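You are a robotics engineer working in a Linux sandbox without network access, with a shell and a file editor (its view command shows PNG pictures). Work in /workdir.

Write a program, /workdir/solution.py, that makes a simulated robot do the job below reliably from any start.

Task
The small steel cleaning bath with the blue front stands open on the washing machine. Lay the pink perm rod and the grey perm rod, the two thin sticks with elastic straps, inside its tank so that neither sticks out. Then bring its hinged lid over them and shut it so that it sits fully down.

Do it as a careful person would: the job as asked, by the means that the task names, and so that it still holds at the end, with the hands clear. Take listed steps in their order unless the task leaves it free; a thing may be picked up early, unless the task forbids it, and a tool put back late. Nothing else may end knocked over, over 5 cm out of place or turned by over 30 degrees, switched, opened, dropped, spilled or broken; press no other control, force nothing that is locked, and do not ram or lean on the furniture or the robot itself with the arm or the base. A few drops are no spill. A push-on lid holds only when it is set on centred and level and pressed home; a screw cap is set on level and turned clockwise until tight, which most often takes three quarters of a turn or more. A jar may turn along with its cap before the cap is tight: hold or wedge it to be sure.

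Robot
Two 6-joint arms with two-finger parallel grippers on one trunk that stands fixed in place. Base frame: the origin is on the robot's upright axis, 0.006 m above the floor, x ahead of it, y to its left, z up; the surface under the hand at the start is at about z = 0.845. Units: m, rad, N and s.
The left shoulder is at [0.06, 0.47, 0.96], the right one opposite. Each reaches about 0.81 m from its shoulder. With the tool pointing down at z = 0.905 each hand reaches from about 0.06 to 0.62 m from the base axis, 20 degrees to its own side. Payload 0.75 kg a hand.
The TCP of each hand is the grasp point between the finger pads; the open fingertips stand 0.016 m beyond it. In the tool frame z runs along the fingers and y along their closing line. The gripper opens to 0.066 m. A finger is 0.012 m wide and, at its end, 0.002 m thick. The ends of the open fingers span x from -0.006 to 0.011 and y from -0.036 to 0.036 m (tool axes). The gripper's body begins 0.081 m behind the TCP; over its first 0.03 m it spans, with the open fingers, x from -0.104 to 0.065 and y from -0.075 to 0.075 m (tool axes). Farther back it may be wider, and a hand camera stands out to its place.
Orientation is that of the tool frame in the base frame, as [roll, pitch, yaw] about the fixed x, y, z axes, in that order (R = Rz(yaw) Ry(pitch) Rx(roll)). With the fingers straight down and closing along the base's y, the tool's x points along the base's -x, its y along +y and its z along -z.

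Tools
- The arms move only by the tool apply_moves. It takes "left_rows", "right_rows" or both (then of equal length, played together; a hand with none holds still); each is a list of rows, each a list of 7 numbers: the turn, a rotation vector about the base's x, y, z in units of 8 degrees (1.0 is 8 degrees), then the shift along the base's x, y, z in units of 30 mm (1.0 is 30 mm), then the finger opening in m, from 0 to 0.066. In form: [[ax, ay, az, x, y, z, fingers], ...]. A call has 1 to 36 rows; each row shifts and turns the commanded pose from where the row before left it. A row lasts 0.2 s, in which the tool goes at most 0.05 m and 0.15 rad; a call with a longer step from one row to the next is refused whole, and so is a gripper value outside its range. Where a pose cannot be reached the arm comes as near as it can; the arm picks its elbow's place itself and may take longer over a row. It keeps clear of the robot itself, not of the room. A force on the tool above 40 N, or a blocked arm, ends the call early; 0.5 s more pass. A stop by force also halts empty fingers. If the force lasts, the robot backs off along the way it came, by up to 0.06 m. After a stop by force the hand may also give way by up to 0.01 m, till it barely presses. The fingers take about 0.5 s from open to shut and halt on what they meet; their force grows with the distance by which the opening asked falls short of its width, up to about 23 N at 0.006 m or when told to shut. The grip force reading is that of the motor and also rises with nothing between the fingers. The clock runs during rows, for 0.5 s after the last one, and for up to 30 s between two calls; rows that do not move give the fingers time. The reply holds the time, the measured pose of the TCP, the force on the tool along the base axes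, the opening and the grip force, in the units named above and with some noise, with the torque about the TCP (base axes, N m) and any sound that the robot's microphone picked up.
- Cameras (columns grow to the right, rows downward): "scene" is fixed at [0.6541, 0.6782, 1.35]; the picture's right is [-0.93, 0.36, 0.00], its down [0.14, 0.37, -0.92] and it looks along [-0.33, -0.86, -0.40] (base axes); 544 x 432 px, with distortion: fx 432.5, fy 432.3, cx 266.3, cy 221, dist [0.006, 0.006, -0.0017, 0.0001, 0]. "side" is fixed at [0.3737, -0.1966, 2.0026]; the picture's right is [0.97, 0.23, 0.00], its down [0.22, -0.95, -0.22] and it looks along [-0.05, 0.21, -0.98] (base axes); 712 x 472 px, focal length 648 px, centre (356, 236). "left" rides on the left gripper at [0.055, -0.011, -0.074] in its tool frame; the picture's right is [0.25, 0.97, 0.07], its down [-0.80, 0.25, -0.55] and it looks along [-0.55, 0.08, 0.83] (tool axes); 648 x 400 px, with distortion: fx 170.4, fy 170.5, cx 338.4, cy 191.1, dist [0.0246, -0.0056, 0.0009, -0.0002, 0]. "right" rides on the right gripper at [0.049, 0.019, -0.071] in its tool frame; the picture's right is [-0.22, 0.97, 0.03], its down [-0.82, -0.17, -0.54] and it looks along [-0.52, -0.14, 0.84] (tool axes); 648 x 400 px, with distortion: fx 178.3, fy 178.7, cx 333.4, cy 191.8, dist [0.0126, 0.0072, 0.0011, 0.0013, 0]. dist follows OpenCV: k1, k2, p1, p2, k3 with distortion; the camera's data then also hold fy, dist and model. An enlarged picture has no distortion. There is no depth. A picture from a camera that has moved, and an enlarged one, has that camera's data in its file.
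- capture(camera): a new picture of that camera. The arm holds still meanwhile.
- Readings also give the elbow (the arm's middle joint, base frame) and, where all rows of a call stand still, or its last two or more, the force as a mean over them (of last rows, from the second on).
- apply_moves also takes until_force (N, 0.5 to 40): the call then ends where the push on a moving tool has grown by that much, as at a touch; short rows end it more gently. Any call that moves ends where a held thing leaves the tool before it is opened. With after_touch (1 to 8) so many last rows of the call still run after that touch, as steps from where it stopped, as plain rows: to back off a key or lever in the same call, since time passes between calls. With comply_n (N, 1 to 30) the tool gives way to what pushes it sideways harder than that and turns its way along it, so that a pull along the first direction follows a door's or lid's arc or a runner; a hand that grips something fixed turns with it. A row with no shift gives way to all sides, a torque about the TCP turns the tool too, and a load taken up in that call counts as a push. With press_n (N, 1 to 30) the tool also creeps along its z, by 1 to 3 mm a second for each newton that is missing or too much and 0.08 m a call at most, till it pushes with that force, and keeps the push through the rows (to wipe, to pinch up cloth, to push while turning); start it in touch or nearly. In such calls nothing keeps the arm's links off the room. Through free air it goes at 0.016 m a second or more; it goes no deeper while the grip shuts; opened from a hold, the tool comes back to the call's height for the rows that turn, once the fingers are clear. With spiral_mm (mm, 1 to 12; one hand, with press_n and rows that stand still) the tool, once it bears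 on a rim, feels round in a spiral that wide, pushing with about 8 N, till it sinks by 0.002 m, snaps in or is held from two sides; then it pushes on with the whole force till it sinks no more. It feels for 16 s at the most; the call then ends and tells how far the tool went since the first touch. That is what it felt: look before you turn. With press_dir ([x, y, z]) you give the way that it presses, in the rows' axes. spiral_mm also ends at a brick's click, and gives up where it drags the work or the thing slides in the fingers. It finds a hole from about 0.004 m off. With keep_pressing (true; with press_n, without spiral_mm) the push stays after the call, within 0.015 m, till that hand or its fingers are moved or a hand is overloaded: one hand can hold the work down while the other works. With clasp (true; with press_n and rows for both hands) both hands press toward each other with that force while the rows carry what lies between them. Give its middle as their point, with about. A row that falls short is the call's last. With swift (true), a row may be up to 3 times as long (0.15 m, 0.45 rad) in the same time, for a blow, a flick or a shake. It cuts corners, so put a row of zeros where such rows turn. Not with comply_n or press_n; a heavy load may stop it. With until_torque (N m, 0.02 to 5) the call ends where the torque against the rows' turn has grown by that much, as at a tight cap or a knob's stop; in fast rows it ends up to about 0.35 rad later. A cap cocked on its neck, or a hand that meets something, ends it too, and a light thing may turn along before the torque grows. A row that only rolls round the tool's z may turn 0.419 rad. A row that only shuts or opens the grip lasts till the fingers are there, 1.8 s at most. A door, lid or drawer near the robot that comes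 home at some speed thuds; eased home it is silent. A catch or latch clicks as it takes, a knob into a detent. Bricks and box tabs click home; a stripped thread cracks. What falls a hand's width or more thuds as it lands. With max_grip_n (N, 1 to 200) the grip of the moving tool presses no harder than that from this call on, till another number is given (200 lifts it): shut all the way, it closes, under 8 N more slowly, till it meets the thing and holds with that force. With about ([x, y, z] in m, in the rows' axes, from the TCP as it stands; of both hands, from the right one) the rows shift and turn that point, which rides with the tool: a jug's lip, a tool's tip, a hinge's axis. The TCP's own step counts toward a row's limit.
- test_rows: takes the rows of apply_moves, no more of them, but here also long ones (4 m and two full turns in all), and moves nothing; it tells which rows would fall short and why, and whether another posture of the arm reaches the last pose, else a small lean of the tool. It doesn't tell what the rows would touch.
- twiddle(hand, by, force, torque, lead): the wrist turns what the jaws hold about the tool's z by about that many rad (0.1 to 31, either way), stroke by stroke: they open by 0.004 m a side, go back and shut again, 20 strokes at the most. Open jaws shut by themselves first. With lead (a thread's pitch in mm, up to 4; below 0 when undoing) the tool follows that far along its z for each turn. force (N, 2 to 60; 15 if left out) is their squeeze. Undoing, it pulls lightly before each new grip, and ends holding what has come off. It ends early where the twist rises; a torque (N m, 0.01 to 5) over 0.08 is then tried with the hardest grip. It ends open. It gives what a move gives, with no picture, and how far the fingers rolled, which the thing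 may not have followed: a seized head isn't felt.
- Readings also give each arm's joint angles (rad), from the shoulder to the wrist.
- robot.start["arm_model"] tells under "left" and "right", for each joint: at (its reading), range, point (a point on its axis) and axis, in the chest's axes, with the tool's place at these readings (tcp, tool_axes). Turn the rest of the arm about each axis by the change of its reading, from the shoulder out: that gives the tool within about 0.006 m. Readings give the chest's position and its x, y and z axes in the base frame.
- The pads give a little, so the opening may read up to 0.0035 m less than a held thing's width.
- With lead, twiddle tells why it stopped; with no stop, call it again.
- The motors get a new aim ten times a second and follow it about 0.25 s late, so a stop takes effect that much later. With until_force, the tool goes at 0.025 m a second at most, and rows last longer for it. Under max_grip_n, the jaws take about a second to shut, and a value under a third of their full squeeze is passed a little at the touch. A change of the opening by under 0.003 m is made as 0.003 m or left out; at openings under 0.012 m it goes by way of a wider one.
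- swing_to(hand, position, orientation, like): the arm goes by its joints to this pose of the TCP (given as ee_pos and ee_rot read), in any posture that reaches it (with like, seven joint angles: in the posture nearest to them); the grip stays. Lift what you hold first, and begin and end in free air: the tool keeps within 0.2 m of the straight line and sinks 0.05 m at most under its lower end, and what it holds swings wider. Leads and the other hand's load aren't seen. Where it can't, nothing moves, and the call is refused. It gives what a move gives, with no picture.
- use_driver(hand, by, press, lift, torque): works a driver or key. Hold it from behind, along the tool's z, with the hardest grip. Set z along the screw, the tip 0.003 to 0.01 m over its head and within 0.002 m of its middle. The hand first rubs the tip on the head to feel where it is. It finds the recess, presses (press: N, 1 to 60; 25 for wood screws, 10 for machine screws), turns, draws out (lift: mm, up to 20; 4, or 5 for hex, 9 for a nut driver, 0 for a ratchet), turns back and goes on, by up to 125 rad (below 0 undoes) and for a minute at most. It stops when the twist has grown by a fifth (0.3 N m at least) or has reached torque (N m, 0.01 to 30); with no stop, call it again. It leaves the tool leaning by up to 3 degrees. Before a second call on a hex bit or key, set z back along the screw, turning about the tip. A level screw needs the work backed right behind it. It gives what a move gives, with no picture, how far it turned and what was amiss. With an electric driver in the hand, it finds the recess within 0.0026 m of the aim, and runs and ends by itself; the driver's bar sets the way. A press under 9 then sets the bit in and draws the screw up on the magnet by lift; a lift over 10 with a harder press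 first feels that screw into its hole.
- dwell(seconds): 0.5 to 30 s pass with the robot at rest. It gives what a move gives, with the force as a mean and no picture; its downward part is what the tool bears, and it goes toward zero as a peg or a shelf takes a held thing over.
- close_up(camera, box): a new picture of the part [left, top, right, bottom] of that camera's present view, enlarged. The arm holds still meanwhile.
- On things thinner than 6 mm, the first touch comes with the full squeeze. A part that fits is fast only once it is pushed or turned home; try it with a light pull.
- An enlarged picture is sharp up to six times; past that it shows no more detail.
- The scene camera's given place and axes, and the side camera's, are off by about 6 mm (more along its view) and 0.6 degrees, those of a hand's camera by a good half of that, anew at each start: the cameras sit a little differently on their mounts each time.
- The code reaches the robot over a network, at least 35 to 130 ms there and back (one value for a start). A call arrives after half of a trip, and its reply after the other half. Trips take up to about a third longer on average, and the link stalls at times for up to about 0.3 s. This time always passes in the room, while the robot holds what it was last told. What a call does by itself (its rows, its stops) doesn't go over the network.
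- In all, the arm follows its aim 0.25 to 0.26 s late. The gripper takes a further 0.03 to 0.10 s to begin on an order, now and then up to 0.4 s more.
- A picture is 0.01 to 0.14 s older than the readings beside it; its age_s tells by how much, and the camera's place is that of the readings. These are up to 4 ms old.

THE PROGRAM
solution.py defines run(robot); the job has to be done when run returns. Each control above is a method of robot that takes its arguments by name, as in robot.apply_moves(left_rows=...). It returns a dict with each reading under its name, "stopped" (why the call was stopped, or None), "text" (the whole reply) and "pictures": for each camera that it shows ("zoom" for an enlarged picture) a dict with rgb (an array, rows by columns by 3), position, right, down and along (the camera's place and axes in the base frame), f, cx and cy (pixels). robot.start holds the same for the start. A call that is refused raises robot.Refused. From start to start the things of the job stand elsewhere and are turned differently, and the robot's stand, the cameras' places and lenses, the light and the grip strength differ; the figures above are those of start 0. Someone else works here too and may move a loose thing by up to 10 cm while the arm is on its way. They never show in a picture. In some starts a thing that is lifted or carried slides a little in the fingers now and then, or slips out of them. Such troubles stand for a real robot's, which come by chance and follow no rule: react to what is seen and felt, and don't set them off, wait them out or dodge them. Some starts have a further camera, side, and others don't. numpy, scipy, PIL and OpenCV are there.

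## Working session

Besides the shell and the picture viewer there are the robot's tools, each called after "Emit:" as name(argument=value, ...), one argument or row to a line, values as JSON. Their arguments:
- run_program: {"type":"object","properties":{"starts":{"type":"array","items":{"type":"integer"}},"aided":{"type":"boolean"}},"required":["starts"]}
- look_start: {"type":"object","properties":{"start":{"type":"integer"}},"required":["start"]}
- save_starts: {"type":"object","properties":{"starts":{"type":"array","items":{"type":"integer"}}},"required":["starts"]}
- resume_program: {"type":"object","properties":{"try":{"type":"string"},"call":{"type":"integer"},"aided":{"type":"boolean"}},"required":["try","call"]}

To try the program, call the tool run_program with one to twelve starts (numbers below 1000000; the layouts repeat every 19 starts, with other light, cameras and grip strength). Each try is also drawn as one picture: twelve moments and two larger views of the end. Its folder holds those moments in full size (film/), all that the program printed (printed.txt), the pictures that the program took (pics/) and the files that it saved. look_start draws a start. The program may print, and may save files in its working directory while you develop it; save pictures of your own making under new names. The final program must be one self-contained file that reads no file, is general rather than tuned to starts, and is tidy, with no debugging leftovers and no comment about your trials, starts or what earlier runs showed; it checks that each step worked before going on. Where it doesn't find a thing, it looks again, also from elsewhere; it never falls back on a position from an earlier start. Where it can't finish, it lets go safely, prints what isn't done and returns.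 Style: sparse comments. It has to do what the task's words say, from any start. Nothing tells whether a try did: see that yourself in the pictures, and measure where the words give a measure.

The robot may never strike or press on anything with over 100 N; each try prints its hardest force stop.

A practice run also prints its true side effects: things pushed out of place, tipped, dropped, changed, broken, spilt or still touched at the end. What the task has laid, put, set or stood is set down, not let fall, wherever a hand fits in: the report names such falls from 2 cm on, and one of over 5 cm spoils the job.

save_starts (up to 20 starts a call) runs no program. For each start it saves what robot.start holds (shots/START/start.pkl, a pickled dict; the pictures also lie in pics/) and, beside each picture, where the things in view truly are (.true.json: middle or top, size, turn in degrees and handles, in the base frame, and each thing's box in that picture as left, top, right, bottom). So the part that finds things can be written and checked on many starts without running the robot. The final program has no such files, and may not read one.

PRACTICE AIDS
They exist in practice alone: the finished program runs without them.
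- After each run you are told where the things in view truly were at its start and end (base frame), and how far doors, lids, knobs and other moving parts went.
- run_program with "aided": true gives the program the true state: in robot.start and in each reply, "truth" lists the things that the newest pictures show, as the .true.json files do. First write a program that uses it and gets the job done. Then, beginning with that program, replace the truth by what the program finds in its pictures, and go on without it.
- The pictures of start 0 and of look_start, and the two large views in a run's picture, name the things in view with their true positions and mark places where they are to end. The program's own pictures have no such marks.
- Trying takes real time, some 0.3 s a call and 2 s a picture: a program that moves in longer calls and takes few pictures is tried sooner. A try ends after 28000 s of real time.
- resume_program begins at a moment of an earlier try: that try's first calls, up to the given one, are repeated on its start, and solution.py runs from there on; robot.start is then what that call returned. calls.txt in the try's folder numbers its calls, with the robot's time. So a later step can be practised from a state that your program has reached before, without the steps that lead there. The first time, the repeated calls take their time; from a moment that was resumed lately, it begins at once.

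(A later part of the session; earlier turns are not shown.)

View /workdir/v/a.png

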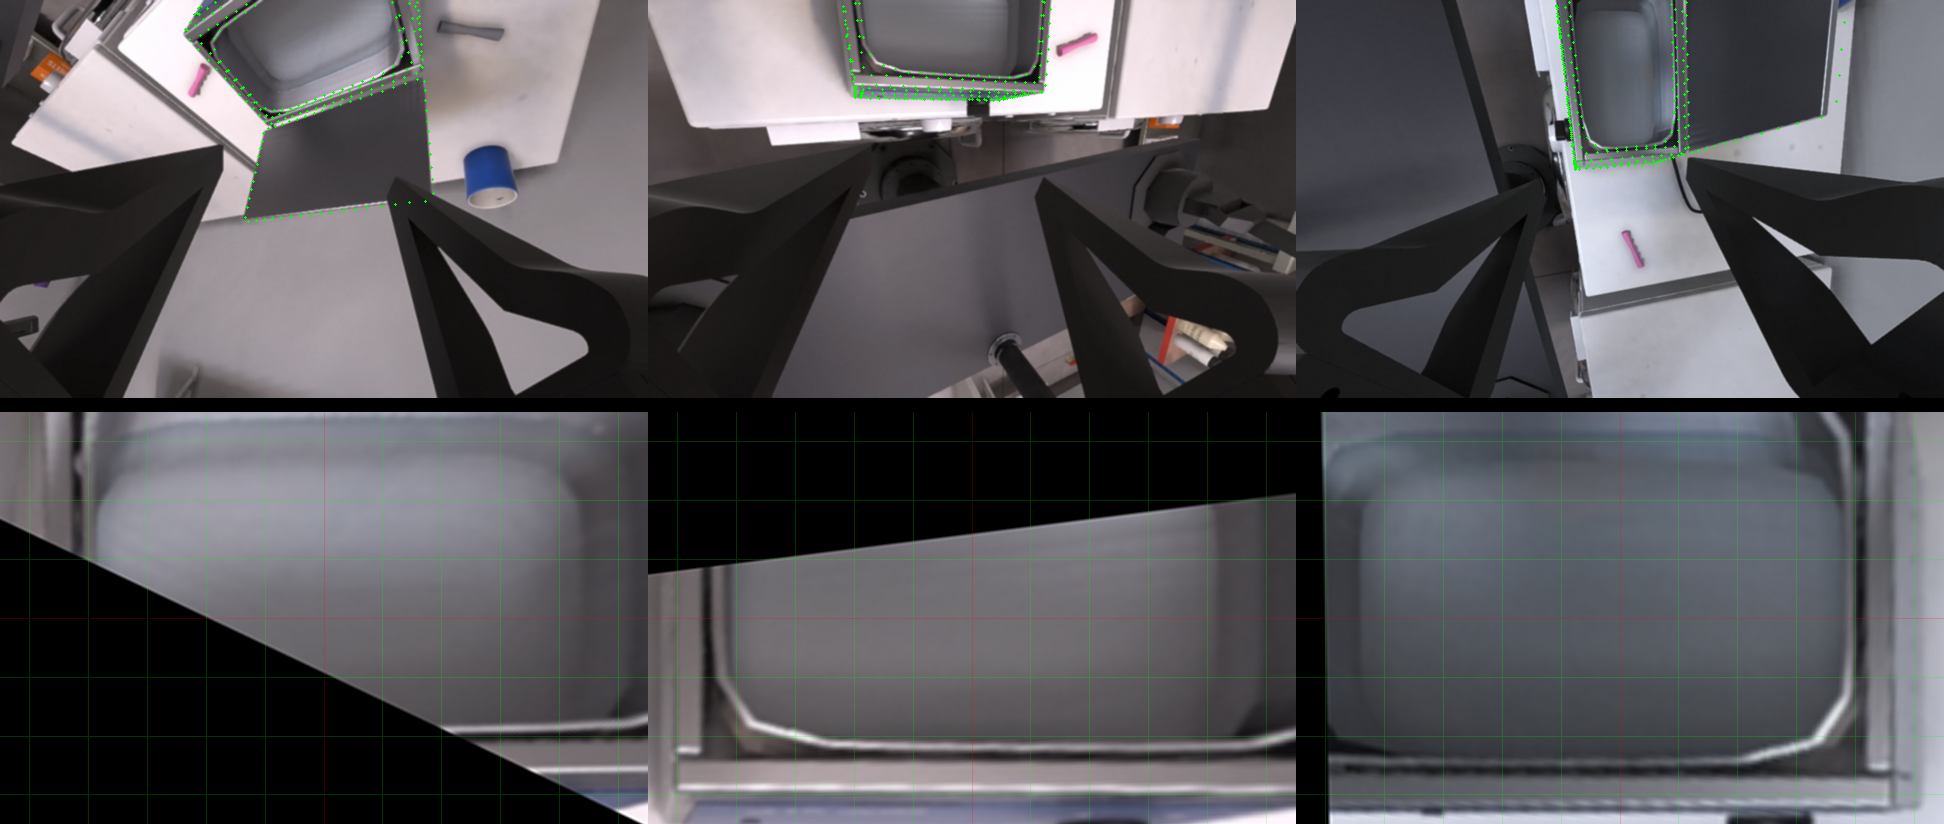

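```bash
cd /workdir && ls && cat src/1_robot.py src/2_bath.py
```

```text
dev.py
exp
meas.py
mont.py
o.txt
pics
rect.py
runs
shots
show.py
solution.py
src
start0
summ.py
t_bath.py
t_plan.py
v
"""Lay both perm rods in the cleaning bath and shut its lid."""
import copy
import itertools
from dataclasses import dataclass, replace

import cv2
import numpy as np
from scipy.spatial import cKDTree
from scipy.spatial.transform import Rotation

X, Y, Z = np.eye(3)
WIDE_OPEN = 0.066
TIP = np.array([0.003, 0.0, 0.016])  # middle of the fingertips, tool frame
SURFACE = 0.85  # rough height of the work top
WORK_AREA = ((0.2, 0.9), (-0.5, 0.5))


class Setback(Exception):
    """A step did not work out."""


# ---------------------------------------------------------------- geometry

def turn(vector):
    vector = np.asarray(vector, float)
    return Rotation.from_rotvec(vector.reshape(-1, 3)).as_matrix().reshape(vector.shape + (3,))


def about(axis, angle):
    return turn(np.multiply.outer(angle, axis))


def turn_vector(matrix):
    return Rotation.from_matrix(matrix).as_rotvec()


def inverse(matrix):
    return np.swapaxes(matrix, -1, -2)


def norm(vector):
    return np.sqrt(np.einsum("...i,...i", vector, vector))


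def unit(vector):
    return vector / np.maximum(norm(vector), 1e-9)[..., None]


def vec(*parts):
    return np.stack(np.broadcast_arrays(*parts), -1).astype(float)


def grid(*axes):
    return np.stack(np.meshgrid(*axes, indexing="ij"), -1).reshape(-1, len(axes))


def wrap(angle, period=2 * np.pi):
    return (angle + period / 2) % period - period / 2


def box_distance(points, centre, half):
    beyond = np.abs(points - centre) - half
    return norm(np.maximum(beyond, 0)) + np.minimum(beyond.max(-1), 0)


def peaks(places, scores, spacing, count):
    """Indices of the best scores whose places lie at least spacing apart."""
    scores, found = np.array(scores, float), []
    while len(found) < count and np.isfinite(scores).any():
        found.append(int(scores.argmax()))
        scores[(np.abs(places - places[found[-1]]) < spacing).all(1)] = -np.inf
    return found


# ---------------------------------------------------------------- the robot's shape and joints

def loft(*sections, spacing=0.014):
    """Points on a solid given by rectangular sections (z, x from, x to, y from, y to)."""
    points = []
    for first, second in itertools.pairwise(sections):
        for z, x0, x1, y0, y1 in np.linspace(first, second, 2 + int(abs(first[0] - second[0]) / spacing)):
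            layer = grid(np.linspace(x0, x1, 2 + int((x1 - x0) / spacing)),
                         np.linspace(y0, y1, 2 + int((y1 - y0) / spacing)), [z])
            points.append(layer[np.isin(layer[:, 0], (x0, x1)) | np.isin(layer[:, 1], (y0, y1))])
    return np.unique(np.vstack(points).round(4), axis=0)


FINGER = loft((0.016, -0.004, 0.010, 0, 0.002), (-0.020, -0.019, 0.020, 0.002, 0.017),
              (-0.048, -0.029, 0.031, 0.005, 0.026), (-0.076, -0.021, 0.021, 0.006, 0.026))
PALM = [loft((-0.075, -0.021, 0.021, -0.076, 0.076), (-0.100, -0.024, 0.024, -0.076, 0.076)),
        loft((-0.068, 0.042, 0.066, -0.032, 0.032), (-0.094, 0.042, 0.070, -0.032, 0.032)),
        loft((-0.096, -0.106, -0.095, -0.025, 0.025), (-0.118, -0.117, -0.035, -0.025, 0.025),
             (-0.140, -0.080, -0.035, -0.025, 0.025), spacing=0.02),
        loft((-0.100, -0.036, 0.034, -0.033, 0.033), (-0.220, -0.033, 0.033, -0.033, 0.033), spacing=0.03)]


def hand_parts(gap):
    finger = FINGER + Y * gap / 2
    return [finger, finger * [1, -1, 1], *PALM]


class Kinematics:
    """Closed-form kinematics of one arm; joint vectors leave out the fixed third joint."""

    def __init__(self, model, chest):
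        points, angles = np.array(model["point"]), model["at"]
        self.sense = np.sign(model["axis"][0][2])
        self.shoulder = points[1] + chest
        self.upper = norm(points[3] - points[1])
        self.fore = norm(points[5] - points[3])
        self.hand = norm(np.array(model["tcp"]) - points[5])
        self.kink = angles[3] - np.arccos(unit(points[3] - points[1]) @ unit(points[5] - points[3]))
        self.low, self.high = np.delete(model["range"], 2, 0).T

    def forward(self, joints):
        """TCP, tool axes and elbow."""
        q = np.moveaxis(joints, -1, 0)
        pan = about(Z, self.sense * q[0])
        elbow = self.shoulder + self.upper * (pan @ about(Y, q[1] + self.kink))[..., 2]
        fore = pan @ about(Y, q[1] + q[2])
        axes = fore @ about(Z, self.sense * q[3]) @ about(Y, q[4]) @ about(Z, self.sense * q[5])
        return elbow + self.fore * fore[..., 2] + self.hand * axes[..., 2], axes, elbow

    def solve(self, place, axes):
        """Joints for a pose; a pose out of reach gives a straight elbow."""
        wrist = place - self.hand * axes[..., 2] - self.shoulder
        pan = np.arctan2(wrist[..., 1], wrist[..., 0])
        cosine = (norm(wrist) ** 2 - self.upper ** 2 - self.fore ** 2) / (2 * self.upper * self.fore)
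        bend = np.arccos(np.clip(cosine, -1, 1))
        lift = (np.arctan2(norm(wrist[..., :2]), wrist[..., 2])
                - np.arctan2(self.fore * np.sin(bend), self.upper + self.fore * np.cos(bend)))
        rest = inverse(about(Z, pan) @ about(Y, lift + bend)) @ axes
        return vec(self.sense * pan, lift - self.kink, bend + self.kink,
                   self.sense * np.arctan2(rest[..., 1, 2], rest[..., 0, 2]),
                   np.arccos(np.clip(rest[..., 2, 2], -1, 1)),
                   self.sense * np.arctan2(rest[..., 2, 1], -rest[..., 2, 0]))

    def strain(self, joints):
        """0 for an easy posture, growing near joint ends and singularities, infinite at them."""
        room = np.minimum(joints - self.low, self.high - joints).min(-1) - 0.05
        room = np.minimum.reduce([room, joints[..., 2] - self.kink - 0.45, joints[..., 4] - 0.3,
                                  1.9 - np.abs(joints[..., 3])])
        return np.where(room > 0, np.maximum(1 - room / 0.35, 0) ** 2, np.inf)

    def links(self, joints):
        """Points along the middle of the upper arm and the forearm."""
        place, axes, elbow = self.forward(joints)
        return (np.linspace(self.shoulder, elbow, 5, axis=-2),
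                np.linspace(elbow, place - self.hand * axes[..., 2], 10, axis=-2))


# ---------------------------------------------------------------- pictures

EDGE_BINS = 12
FIXED_SLACK = np.array([0.012] * 3 + [0.008] * 3)  # doubt in a camera's turn and place
HAND_SLACK = np.array([0.06] * 3 + [0.007] * 3)


class View:
    """A picture without distortion, with a correction (turn, shift) of its camera's given pose."""

    def __init__(self, name, picture, robot_parts=()):
        self.name = name
        self.on_hand = name in ("left", "right")
        self.slack = HAND_SLACK if self.on_hand else FIXED_SLACK
        self.focal = np.array([picture["f"], picture.get("fy", picture["f"])])
        self.middle = np.array([picture["cx"], picture["cy"]]) - 0.5
        self.given_origin = self.origin = np.array(picture["position"], float)
        self.given_axes = self.axes = np.column_stack([picture[key] for key in ("right", "down", "along")])
        self.fix = np.zeros(6)
        rgb = np.ascontiguousarray(picture["rgb"], np.uint8)
        if picture.get("dist") is not None:
            lens = np.vstack([np.column_stack([np.diag(self.focal), self.middle]), Z])
            maps = cv2.initUndistortRectifyMap(lens, np.array(picture["dist"], float), None, lens,
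                                               rgb.shape[1::-1], cv2.CV_32FC1)
            rgb = cv2.remap(rgb, *maps, cv2.INTER_CUBIC, borderMode=cv2.BORDER_REPLICATE)
        self.size = np.array(rgb.shape[1::-1])
        self.tone = np.log(cv2.GaussianBlur(rgb.astype(np.float32), (0, 0), 0.7) + 12)
        self.free = self._uncovered(robot_parts)
        self.edge_distance = self._edge_distance()

    def _uncovered(self, robot_parts):
        covered = np.zeros(self.tone.shape[:2], np.uint8)
        for part in robot_parts:
            ahead = part[self.depth(part) > 0.004]
            if len(ahead) > 2:
                cv2.fillConvexPoly(covered, cv2.convexHull(self.project(ahead).astype(np.int32)), 1)
        dark = self.tone.max(-1) < np.percentile(self.tone, 95) - 0.6
        margin = int(0.06 * self.focal[0]) if self.on_hand else 2
        return ~(dark & (cv2.dilate(covered, np.ones((2 * margin + 1,) * 2, np.uint8)) > 0))

    def _edge_distance(self):
        """For each direction, the distance in pixels to the nearest edge that runs that way."""
        slopes = np.stack([cv2.Scharr(self.tone, -1, *order) / 32 for order in ((1, 0), (0, 1))], -1)
        grey, blue = slopes.mean(2), 0.4 * (slopes[:, :, 2] - slopes[:, :, 0])
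        self.slope = np.where((norm(blue) > norm(grey) + 0.01)[..., None], blue, grey)
        self.slope *= cv2.erode(self.free.astype(np.uint8), np.ones((5, 5), np.uint8))[..., None]
        self.faint = max(0.01, 3 * np.percentile(norm(grey), 40))
        scaled = (self.slope * 100 / self.faint).astype(np.int16)
        edges = cv2.Canny(scaled[..., 0].copy(), scaled[..., 1].copy(), 100, 200, L2gradient=True) > 0
        heading = np.arctan2(self.slope[..., 0], -self.slope[..., 1])
        step = np.pi / EDGE_BINS
        blank = [~edges | (np.abs(wrap(heading - k * step, np.pi)) > step) for k in range(EDGE_BINS)]
        return np.stack([cv2.distanceTransform(b.astype(np.uint8), cv2.DIST_L2, 5) for b in blank]).clip(0, 999)

    def fixed(self, fix):
        view = copy.copy(self)
        view.fix = np.array(fix, float)
        view.axes, view.origin = turn(view.fix[:3]) @ self.given_axes, self.given_origin + view.fix[3:]
        return view

    def depth(self, points):
        return (points - self.origin) @ self.axes[:, 2]

    def scale(self, point):
        """Pixels per metre."""
        return self.focal[0] / max(self.depth(point), 0.6 * norm(point - self.origin))

    def project(self, points):
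        local = (points - self.origin) @ self.axes
        return np.clip(local[..., :2] / np.maximum(local[..., 2:], 1e-4) * self.focal + self.middle, -2e4, 2e4)

    def pick(self, image, pixels):
        index = np.clip(np.rint(pixels), 0, self.size - 1).astype(int)
        return image[index[..., 1], index[..., 0]]

    def blend(self, image, pixels):
        flat = pixels.reshape(-1, 2)
        padded = np.resize(flat, (len(flat) // 1024 + 1, 1024, 2)).astype(np.float32)
        values = cv2.remap(image, padded, None, cv2.INTER_LINEAR, borderMode=cv2.BORDER_REPLICATE)
        return values.reshape(-1, *image.shape[2:])[:len(flat)].reshape(pixels.shape[:-1] + image.shape[2:])

    def shows(self, pixels):
        return ((pixels > 1) & (pixels < self.size - 2)).all(-1) & self.pick(self.free, pixels)

    def edge_reward(self, tolerance):
        """Nearness to an edge of each direction, less what chance would give thereabouts."""
        near = np.exp(-0.5 * (self.edge_distance / np.float32(tolerance)) ** 2)
        return np.stack([layer - cv2.blur(layer, (int(20 * tolerance) | 1,) * 2) for layer in near])


# ---------------------------------------------------------------- the bath

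HALF_LENGTH, HALF_WIDTH, RIM, TANK_FLOOR = 0.1, 0.066, 0.121, 0.062
HINGE = np.array([0, HALF_WIDTH, 0.128])
LID_DEPTH = 0.136


def outline(*paths, spacing=0.012):
    """Evenly spread points on polylines and the short strokes they stand for."""
    points, strokes = [], []
    for path in paths:
        for start, end in itertools.pairwise(np.array(path, float)):
            count = max(1, round(norm(end - start) / spacing))
            points += [start + (end - start) * (k + 0.5) / count for k in range(count)]
            strokes += [(end - start) / count] * count
    return np.array(points), np.array(strokes)


def ring(corners, z):
    """A level closed polyline, mirrored from its first quarter."""
    half = [*corners, *[(-x, y) for x, y in reversed(corners)]]
    return [(x, y, z) for x, y in [*half, *[(-x, -y) for x, y in half], half[0]]]


BODY_EDGES = outline(
    *[ring([(HALF_LENGTH, HALF_WIDTH)], z) for z in (0.008, 0.060, RIM)],
    ring([(0.0915, 0.0575)], RIM),
    ring([(0.0885, 0.035), (0.080, 0.048), (0.059, 0.0535)], RIM),
    *[[(x, y, 0.008), (x, y, RIM)] for x, y, _ in ring([(HALF_LENGTH, HALF_WIDTH)], 0)[:4]],
    [(x, -HALF_WIDTH, 0.057 + z) for x, z, _ in ring([(0.093, 0.042)], 0)])
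LID_EDGES = outline(
    [(x, y - 0.07, z) for x, y, z in ring([(0.101, 0.0665)], -0.002)],
    *[[(-x, -0.107, 0.002), (-x, -0.107, z - 0.006), (0.006 - x, -0.107, z),
       (x - 0.006, -0.107, z), (x, -0.107, z - 0.006), (x, -0.107, 0.002)]
      for x, z in ((0.0225, 0.019), (0.0295, 0.026))])


@dataclass(frozen=True)
class Bath:
    """Own frame: origin under the middle, y toward the hinge. The lid's frame is the same when shut."""
    x: float
    y: float
    z: float
    yaw: float
    lid: float

    @property
    def numbers(self):
        return np.array([self.x, self.y, self.z, self.yaw, self.lid])

    @property
    def foot(self):
        return self.numbers[:3]

    @property
    def top(self):
        return self.foot + RIM * Z

    @property
    def axes(self):
        return about(Z, self.yaw)

    def to_base(self, points):
        return self.foot + np.asarray(points) @ self.axes.T

    def to_own(self, points):
        return (points - self.foot) @ self.axes

    def own_edges(self):
        swing = about(X, -self.lid).T
        return (np.vstack([BODY_EDGES[0], HINGE + LID_EDGES[0] @ swing]),
                np.vstack([BODY_EDGES[1], LID_EDGES[1] @ swing]))

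    def hides_own(self, points, eye, margin=-0.002):
        """Whether the body or the lid lies between the eye and points, all in the bath's frame."""
        def crosses(start, end, centre, half):
            ends = [(np.add(centre, side * np.array(half)) - start) / (end - start + 1e-12) for side in (-1, 1)]
            enter, leave = np.minimum(*ends).max(-1), np.maximum(*ends).min(-1)
            return (enter < leave) & (leave > 0) & (enter < 1)

        swing = about(X, -self.lid)
        return (crosses(points, eye, Z * RIM / 2, np.add((HALF_LENGTH, HALF_WIDTH, RIM / 2), margin))
                | crosses((points - HINGE) @ swing, (eye - HINGE) @ swing, (0, -0.07, -0.002),
                          np.add((0.101, 0.0665, 0.0022), margin)))

    def hides(self, points, eye, margin):
        return self.hides_own(self.to_own(points), self.to_own(eye), margin)

    def edges_in(self, view):
        """Pixels of the edge points, their strokes in pixels and which of them can be seen."""
        points, strokes = self.own_edges()
        pixels = view.project(self.to_base(points))
        seen = view.shows(pixels) & ~self.hides_own(points, self.to_own(view.origin))
        return pixels, 10 * (view.project(self.to_base(points + strokes / 10)) - pixels), seen

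    def body_distance(self, points):
        own = self.to_own(points)
        outside_tank = box_distance(own[..., :2], 0, (0.058, 0.024)) - 0.025
        wall = np.maximum(box_distance(own[..., :2], 0, (HALF_LENGTH, HALF_WIDTH)), -outside_tank)
        above = own[..., 2] - RIM
        body = np.hypot(np.maximum(wall, 0), np.maximum(above, 0)) + np.minimum(np.maximum(wall, above), 0)
        return np.minimum(body, norm(own - (0.05, -0.073, 0.055)) - 0.024)

    def lid_distance(self, points):
        own = (self.to_own(points) - HINGE) @ about(X, -self.lid)
        return np.minimum(box_distance(own, (0, -0.07, -0.002), (0.102, 0.068, 0.003)),
                          box_distance(own, (0, -0.107, 0.013), (0.03, 0.005, 0.014)))


LIKELY_BATH = Bath(0.45, 0.0, SURFACE, 0.0, np.radians(96))
BATH_DOUBT = np.array([1.0, 1.0, 0.008, 1e3, 0.15])


def direction_bins(strokes):
    return np.rint(np.arctan2(strokes[..., 1], strokes[..., 0]) * EDGE_BINS / np.pi).astype(int) % EDGE_BINS


def edge_match(bath, view, part=slice(None)):
    """The share of the bath's visible edges found in the picture, and their visible length in metres."""
    pixels, strokes, seen = (values[part] for values in bath.edges_in(view))
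    scale = view.scale(bath.top)
    column, row = np.rint(pixels[seen]).astype(int).T
    miss = view.edge_distance[direction_bins(strokes[seen]), row, column]
    lengths = np.minimum(norm(strokes[seen]) / scale, 0.014)
    found = lengths @ np.exp(-0.5 * (miss / max(1.2, 0.0015 * scale)) ** 2)
    return found / (lengths.sum() + 0.05), lengths.sum()


def nearest_edges(bath, view, reach):
    """For each edge point the picture's edge next to it: its pixel, its normal and a weight."""
    pixels, strokes, seen = bath.edges_in(view)
    scale = view.scale(bath.top)
    along = unit(strokes)
    normals = along[:, ::-1] * [-1, 1]
    spread = max(1.2, reach * scale)
    steps = np.linspace(-2 * spread, 2 * spread, 2 * int(max(8, 2 * spread)) + 1)
    slopes = view.blend(view.slope, pixels[:, None] + steps[:, None] * normals[:, None])
    strength = np.maximum(np.abs((slopes * normals[:, None]).sum(-1))
                          - 2 * np.abs((slopes * along[:, None]).sum(-1)), 0)
    crest = (strength >= np.roll(strength, 1, 1)) & (strength >= np.roll(strength, -1, 1))
    merit = crest * strength ** 2 / (strength ** 2 + (1.5 * view.faint) ** 2) * np.exp(-0.5 * (steps / spread) ** 2)
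    weights = seen * merit.max(1) * np.minimum(norm(strokes) / scale / 0.012, 1)
    noise = max(1.5, 0.002 * scale)
    return pixels + steps[merit.argmax(1), None] * normals, normals * np.sqrt(weights)[:, None] / noise


def fit_bath(bath, views, prior=LIKELY_BATH, doubt=BATH_DOUBT, reaches=(8, 6, 5, 4, 3, 2, 2, 1.5)):
    """Adjust the bath and the cameras' corrections together till the edges agree."""
    def unpack(state):
        return Bath(*state[:5]), [view.fixed(fix) for view, fix in zip(views, state[5:].reshape(-1, 6))]

    def misfit(state, targets):
        trial, cameras = unpack(state)
        points = trial.to_base(trial.own_edges()[0])
        return np.concatenate([((view.project(points) - pixels) * normals).sum(-1)
                               for view, (pixels, normals) in zip(cameras, targets)]
                              + [(state[:5] - prior.numbers) / doubt]
                              + [view.fix / view.slack for view in cameras])

    state = np.concatenate([bath.numbers] + [view.fix for view in views])
    for millimetres in reaches:
        trial, cameras = unpack(state)
        targets = [nearest_edges(trial, view, millimetres / 1000) for view in cameras]
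        now = misfit(state, targets)
        slopes = np.column_stack([(misfit(state + 1e-5 * step, targets) - now) / 1e-5
                                  for step in np.eye(len(state))])
        state = state - np.linalg.lstsq(slopes, now, rcond=None)[0]
    return unpack(state)


def search_bath(view, count=8):
    """Likely poses of the open bath from one picture."""
    cell = 0.048
    yaws = np.radians(np.arange(-180, 180, 5))
    spins = about(Z, yaws)
    points, strokes = (values[::2] for values in LIKELY_BATH.own_edges())
    turned, turned_ends = points @ inverse(spins), (points + strokes) @ inverse(spins)
    reward = view.edge_reward(max(1.3, 0.004 * view.scale(LIKELY_BATH.top))).ravel()
    shifts = grid(*[np.arange(0.003 - cell / 2, cell / 2, 0.006)] * 2, [0])
    width, height = view.size
    poses, scores = [], []
    for foot in grid(np.arange(0.25, 0.8, cell), np.arange(-0.36, 0.37, cell), [SURFACE]):
        top = foot + RIM * Z
        pixels = view.project(foot + turned)
        lines = view.project(foot + turned_ends) - pixels
        seen = view.shows(pixels) & ~LIKELY_BATH.hides_own(points, ((view.origin - foot) @ spins)[:, None])
        weights = seen * np.minimum(norm(lines) / view.scale(top), 0.014)
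        index = direction_bins(lines) * width * height + np.rint(pixels).astype(int) @ [1, width]
        offsets = np.rint(view.project(top + shifts) - view.project(top)).astype(int) @ [1, width]
        total = np.einsum("yp,yps->ys", weights, reward.take(index[..., None] + offsets, mode="clip"))
        poses.append(np.column_stack([foot + shifts[total.argmax(1)], yaws]))
        scores.append(total.max(1) / np.sqrt(weights.sum(1) + 0.3))
    poses = np.vstack(poses)
    return [Bath(*poses[k], LIKELY_BATH.lid)
            for k in peaks(poses, np.concatenate(scores), (0.025, 0.025, 1, 0.2), count)]


def register(bath, view, doubt, sweep=0.15):
    """Find how a hand's camera is really turned from the bath in its picture."""
    points, _ = bath.own_edges()
    _, strokes, _ = bath.edges_in(view)
    seen = ~bath.hides_own(points, bath.to_own(view.origin))
    rays = bath.to_base(points[seen]) - view.origin
    ahead = unit(bath.top - view.origin)
    across = unit(np.cross(ahead, view.axes[:, 1]))
    swings = np.linspace(-sweep, sweep, 27)
    trials = grid(swings, swings, np.linspace(-0.7 * sweep, 0.7 * sweep, 7))
    turns = turn(trials @ [across, np.cross(ahead, across), ahead])
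    pixels = view.project(view.origin + rays @ turns)
    column, row = np.moveaxis(np.clip(np.rint(pixels), 0, view.size - 1).astype(int), -1, 0)
    scale = view.scale(bath.top)
    reward = view.edge_reward(max(1.3, 0.004 * scale))[direction_bins(strokes[seen]), row, column]
    scores = (reward * view.shows(pixels)) @ np.minimum(norm(strokes[seen]) / scale, 0.014)
    fits = []
    for k in peaks(trials, scores, sweep * np.array([0.12, 0.12, 0.3]), 8):
        trial = view.fixed([*turn_vector(turns[k] @ turn(view.fix[:3])), *view.fix[3:]])
        found, (camera,) = fit_bath(bath, [trial], bath, doubt)
        fits.append((found, camera))
    return max(fits, key=lambda fit: evidence(fit[0], [fit[1]]))


def evidence(bath, views):
    """Matched edge length beyond chance, less a price for unlikely camera corrections."""
    total = 0.0
    for view in views:
        share, length = edge_match(bath, view)
        total += (share - 0.4) * length - 0.004 * norm(view.fix / view.slack) ** 2
    return total
```

```bash
cd /workdir && cat src/3_rods.py src/4_plan.py src/5_move.py
```

```text
# ---------------------------------------------------------------- rods and other things on the work top

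ROD_HALF, ROD_END, ROD_WAIST, ROD_HEIGHT = 0.0382, 0.0062, 0.0037, 0.0075


@dataclass(frozen=True)
class Rod:
    colour: str
    middle: np.ndarray
    yaw: float
    match: float = 0.0

    @property
    def points(self):
        return rod_points(self.middle, self.yaw)


def heading(yaw):
    return vec(np.cos(yaw), np.sin(yaw), 0)


def rod_points(middle, yaw):
    return middle[..., None, :] + np.linspace(-ROD_HALF, ROD_HALF, 9)[:, None] * heading(yaw)[..., None, :]


# ---------------------------------------------------------------- planning

GRASP_HOVER, TANK_HOVER = 0.045, 0.085
RELEASE_GAP = 0.02
FINGER_POINTS = 2 * len(FINGER)


def hand_points(place, axes, gap):
    return place[..., None, :] + np.vstack(hand_parts(gap)) @ inverse(axes)


def crowding(clearance, least, plenty):
    """0 with plenty of room, 1 at the least room that will do, infinite below that."""
    return np.where(clearance < least, np.inf, np.clip((plenty - clearance) / (plenty - least), 0, 1) ** 2)


def cloud_distance(cloud, points, limit=0.03):
    return np.minimum(cKDTree(cloud).query(points, distance_upper_bound=limit)[0], limit)


@dataclass
class Scene:
    """What stands on the work top. Cord and plug are a cloud of points."""
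    bath: Bath
    mugs: np.ndarray
    cord: np.ndarray

    def surroundings_distance(self, points):
        distance = WORK_AREA[0][1] - 0.06 - points[..., 0]
        for foot in self.mugs:
            beyond = vec(norm((points - foot)[..., :2]) - 0.045, points[..., 2] - foot[2] - 0.1)
            distance = np.minimum(distance, norm(np.maximum(beyond, 0)) + np.minimum(beyond.max(-1), 0))
        return distance

    def distance(self, points):
        return np.minimum.reduce([self.bath.body_distance(points), self.bath.lid_distance(points),
                                  self.surroundings_distance(points)])


def posture_cost(arm, scene, place, axes, lifts):
    """Strain and the forearm's lack of room, at their worst over poses raised by lifts."""
    joints = arm.model.solve(*arm.as_read(place + np.multiply.outer(lifts, Z)[:, None], axes))
    room = scene.distance(arm.model.links(joints)[1]).min(-1)
    return (arm.model.strain(joints) + crowding(room, 0.05, 0.075)).max(0)


def reach_cost(arm, scene, place, axes, gap, hover):
    """Cost of coming straight down from a hover to each of the true poses."""
    cost = posture_cost(arm, scene, place, axes, [0, hover])
    for batch in np.array_split(np.flatnonzero(np.isfinite(cost)), 20):
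        points = hand_points(place[batch], axes[batch], gap)
        room = np.minimum.reduce([scene.distance(points).min(-1),
                                  scene.bath.lid_distance(points + hover / 2 * Z).min(-1),
                                  scene.bath.lid_distance(points + hover * Z).min(-1),
                                  points[:, FINGER_POINTS:, 2].min(-1) - scene.bath.z])
        cost[batch] += 3 * crowding(room, 0.004, 0.022)
    return cost


def holding_pose(middle, yaw, pitch, lean, offset):
    """The tool's pose on a lying rod, its fingertips level with the rod's underside.

    pitch tips the tool along the rod, lean tips it across, offset is the grip's way from the middle."""
    axes = about(Z, yaw) @ about(X, lean) @ about(Y, np.pi + pitch)
    depth = (ROD_HEIGHT - 0.006 * np.abs(np.sin(pitch))) / -axes[..., 2, 2]
    return middle + offset[..., None] * heading(yaw) + depth[..., None] * axes[..., 2] - axes @ TIP, axes


@dataclass(frozen=True)
class Hold:
    """A way to have a lying rod between the fingers."""
    cost: float
    rod: Rod
    pitch: float
    lean: float
    offset: float
    gap: float

    @property
    def pose(self):
        return holding_pose(self.rod.middle, *map(np.asarray, (self.rod.yaw, self.pitch, self.lean, self.offset)))


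def cord_cost(cord, place, axes, gap):
    """Price of brushing the cord or the plug, and a far higher one of catching them in the grip."""
    if not len(cord):
        return np.zeros(len(place))
    brushed = np.maximum(1 - cloud_distance(cord, hand_points(place, axes, gap)) / 0.012, 0)
    local = (cord - place[:, None]) @ axes
    caught = box_distance(local, (0.003, 0, -0.01), (0.012, gap / 2 - 0.004, 0.03)).min(-1)
    return 2 * brushed.max(-1) + 0.05 * brushed.sum(-1) + 8 * np.clip(1 - caught / 0.012, 0, 2) ** 2


def grasps(arm, scene, rod):
    """The best grasp of the rod for each pitch, cheapest first."""
    options = grid([rod.yaw, rod.yaw + np.pi], np.radians(np.arange(-56, 57, 8)),
                   np.radians(np.arange(-32, 33, 8)), [0, -0.013, 0.013, -0.026, 0.026])
    _, pitch, lean, offset = options.T
    place, axes = holding_pose(rod.middle, *options.T)
    best = {}
    for gap, price in ((0.044, 0.0), (0.028, 0.5)):
        cost = (price + 0.8 * pitch ** 2 + 7 * lean ** 2 + (offset / 0.02) ** 2
                + reach_cost(arm, scene, place, axes, gap, GRASP_HOVER))
        usable = np.flatnonzero(np.isfinite(cost))
        cost[usable] += cord_cost(scene.cord, place[usable], axes[usable], gap)
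        for k in usable:
            if pitch[k] not in best or cost[k] < best[pitch[k]].cost:
                best[pitch[k]] = Hold(cost[k], replace(rod, yaw=options[k, 0]), *options[k, 1:], gap)
    return sorted(best.values(), key=lambda hold: hold.cost)


def set_down(arm, scene, grasp, spots, prices, hover):
    """The best way to lay the grasped rod on one of the spots (x, y, z, yaw), or None."""
    index, lean = grid(np.flatnonzero(np.isfinite(prices)), np.radians(np.arange(-40, 41, 8))).T
    index = index.astype(int)
    if not len(index):
        return None
    place, axes = holding_pose(spots[index, :3], spots[index, 3], np.array(grasp.pitch), lean, np.array(grasp.offset))
    cost = prices[index] + (lean - grasp.lean) ** 2 + reach_cost(arm, scene, place, axes, RELEASE_GAP, hover)
    k = cost.argmin()
    rod = Rod(grasp.rod.colour, spots[index[k], :3], spots[index[k], 3])
    return Hold(cost[k], rod, grasp.pitch, lean[k], grasp.offset, RELEASE_GAP) if np.isfinite(cost[k]) else None


def tank_spots(bath, laid):
    """Spots on the tank's floor and their prices, given the rods that lie there."""
    skews = np.radians(np.arange(-36, 37, 12))
    spots = grid([-0.024, 0, 0.024], [-0.024, -0.012, 0, 0.012, 0.024], [TANK_FLOOR + ROD_HEIGHT],
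                 bath.yaw + np.concatenate([skews, skews + np.pi]))
    spots[:, :3] = bath.to_base(spots[:, :3])
    points = rod_points(spots[:, :3], spots[:, 3])
    prices = 2 * crowding(bath.body_distance(points).min(-1), 0.012, 0.03)
    for rod in laid:
        prices += 2 * crowding(cloud_distance(rod.points, points).min(-1), 0, 0.028)
    if not laid:
        prices += 0.5 * crowding(np.abs(bath.to_own(spots[:, :3])[:, 1]), -0.001, 0.024)
    return spots, prices


def cheapest_transfer(arm, scene, holds, spots, prices, hover):
    """(cost, grasp, set-down) of the best pair; the cost is infinite if there is none."""
    best = np.inf, None, None
    for grasp in holds:
        if grasp.cost + prices.min(initial=np.inf) < best[0]:
            drop = set_down(arm, scene, grasp, spots, prices, hover)
            if drop and grasp.cost + drop.cost < best[0]:
                best = grasp.cost + drop.cost, grasp, drop
    return best


def lid_stroke(arm, scene, across, radius):
    """(cost, true poses) for shut fingertips that push the lid's outside round its hinge."""
    bath = scene.bath
    angles = np.linspace(bath.lid + 0.035 / radius, 0, 10)
    tips = bath.to_base(HINGE + about(X, -angles) @ [across, -radius, 0])
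    leans = [(tilt, way) for tilt in np.radians(np.arange(0, 91, 15))
             for way in np.linspace(0, 2 * np.pi, 1 + int(22 * np.sin(tilt)), endpoint=False)]
    pointing = np.array([about(heading(way), tilt) @ about(Y, np.pi) for tilt, way in leans])
    attitudes = (pointing[:, None] @ about(Z, np.radians(np.arange(0, 360, 24)))).reshape(-1, 3, 3)
    stages = []
    for angle, tip in zip(angles, tips):
        now = replace(scene, bath=replace(bath, lid=min(angle, bath.lid)))
        cost = posture_cost(arm, now, tip - attitudes @ TIP, attitudes, [0, 0.05 * (angle == 0)])
        axes, cost = attitudes[np.isfinite(cost)], cost[np.isfinite(cost)]
        points = hand_points(tip - axes @ TIP, axes, 0)
        to_lid = now.bath.lid_distance(points)
        cost += (crowding(to_lid[:, FINGER_POINTS:].min(-1), 0.015, 0.04)
                 + crowding((to_lid / np.maximum(norm(points - tip), 1e-3))[:, HEEL].min(-1), 0.03, 0.25)
                 + crowding(bath.body_distance(points[:, FINGER_POINTS:]).min(-1), 0.015, 0.04)
                 + crowding(scene.surroundings_distance(points).min(-1), 0.015, 0.04)
                 + crowding(-axes[:, :, 2] @ bath.axes @ about(X, -now.bath.lid)[:, 2], 0.15, 0.6))
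        axes, cost = axes[np.isfinite(cost)], cost[np.isfinite(cost)]
        if not len(cost):
            return np.inf, []
        joints, before = arm.model.solve(*arm.as_read(tip - axes @ TIP, axes)), None
        if stages:
            step = norm(joints[:, None] - stages[-1][1])
            total = stages[-1][2] + np.where(step < 0.6, 4 * step ** 2, np.inf)
            cost, before = cost + total.min(1), total.argmin(1)
        stages.append((axes, joints, cost, before))
    k, poses = cost.argmin(), []
    for (axes, _, _, before), tip in zip(reversed(stages), tips[::-1]):
        poses.insert(0, (tip - axes[k] @ TIP, axes[k]))
        k = k if before is None else before[k]
    return cost.min(), poses


HEEL = np.flatnonzero(np.vstack(hand_parts(0))[:FINGER_POINTS, 2] < -0.005)
# ---------------------------------------------------------------- moving and looking

TURN_UNIT, SHIFT_UNIT, MAX_ROWS = np.radians(8), 0.03, 36
SIGHT = unit(np.array([-0.05, 0, 1]))  # where a hand's camera sees past the fingers, tool frame


class Arm:
    """One arm. Poses are (TCP, tool axes) as the motors read them, unless called true."""

    def __init__(self, rig, name):
        self.rig, self.name = rig, name
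        start = rig.robot.start
        self.model = Kinematics(start["arm_model"][name], start["chest position"])
        self.aim = self.pose
        self.grip = min(self.gap, WIDE_OPEN)
        self.lens = (start["pictures"][name]["position"] - self.aim[0]) @ self.aim[1]

    def _reading(self, key):
        return np.array(self.rig.readings[f"{self.name}_{key}"], float)

    @property
    def pose(self):
        return self._reading("ee_pos"), Rotation.from_euler("xyz", self._reading("ee_rot")).as_matrix()

    @property
    def joints(self):
        return np.delete(self._reading("joint angles"), 2)

    @property
    def gap(self):
        return float(self._reading("finger_gap"))

    def parts(self):
        place, axes = self.pose
        corners = grid(*[(-0.03, 0.03)] * 3)
        return ([place + part @ axes.T for part in hand_parts(self.gap)]
                + [(link[:, None] + corners).reshape(-1, 3) for link in self.model.links(self.joints)])

    def play(self, poses, pace=0.03):
        """Go through poses at up to pace metres a row; False if the move was stopped."""
        rows = []
        for place, axes in poses:
            shift, spin = place - self.aim[0], turn_vector(axes @ self.aim[1].T)
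            count = int(max(norm(shift) / pace, norm(spin) / min(0.14, 5 * pace))) + 1
            rows += [[*(spin / count / TURN_UNIT).tolist(), *(shift / count / SHIFT_UNIT).tolist(), self.grip]] * count
            self.aim = place, axes
        for first in range(0, len(rows), MAX_ROWS):
            reply = self.rig.robot.apply_moves(**{f"{self.name}_rows": rows[first:first + MAX_ROWS]})
            self.rig.readings.update(reply)
            if reply["stopped"]:
                print(reply["stopped"])
                self.aim = self.pose
                return False
        return True

    def follow(self, postures, pace=0.03):
        """Go through joint postures on straight lines in joint space."""
        poses = []
        for start, end in itertools.pairwise([self.model.solve(*self.aim), *postures]):
            count = 2 + int(np.abs((end - start) * [2, 2, 2, 1, 1, 1]).max() / 0.22)
            poses += zip(*self.model.forward(np.linspace(start, end, count)[1:])[:2])
        return self.play(poses, pace)

        self.grip = float(np.clip(opening, 0, WIDE_OPEN))
        self.play([self.aim] * 4)


class Rig:
    """The robot with its newest readings."""

    def __init__(self, robot):
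        self.robot = robot
        self.readings = dict(robot.start)
        self.arms = {name: Arm(self, name) for name in ("left", "right")}
        self.fixed_cameras = [name for name in ("scene", "side") if name in robot.start["pictures"]]

    def view(self, name, picture):
        return View(name, picture, [part for arm in self.arms.values() for part in arm.parts()])

    def capture(self, name):
        return self.view(name, self.robot.capture(camera=name)["pictures"][name])

    def close_up(self, wide, point, radius):
        """An enlarged picture round a point of the wide view; None if it lies outside."""
        pixel = wide.project(point)
        if not ((pixel > 0) & (pixel < wide.size)).all():
            return None
        half = wide.size * np.clip(radius * wide.scale(point) / wide.size[1], 1 / 12, 0.48)
        pixel = np.clip(pixel, half, wide.size - half)
        box = np.rint([*(pixel - half), *(pixel + half)]).astype(int).tolist()
        return self.view(wide.name, self.robot.close_up(camera=wide.name, box=box)["pictures"]["zoom"]).fixed(wide.fix)
```

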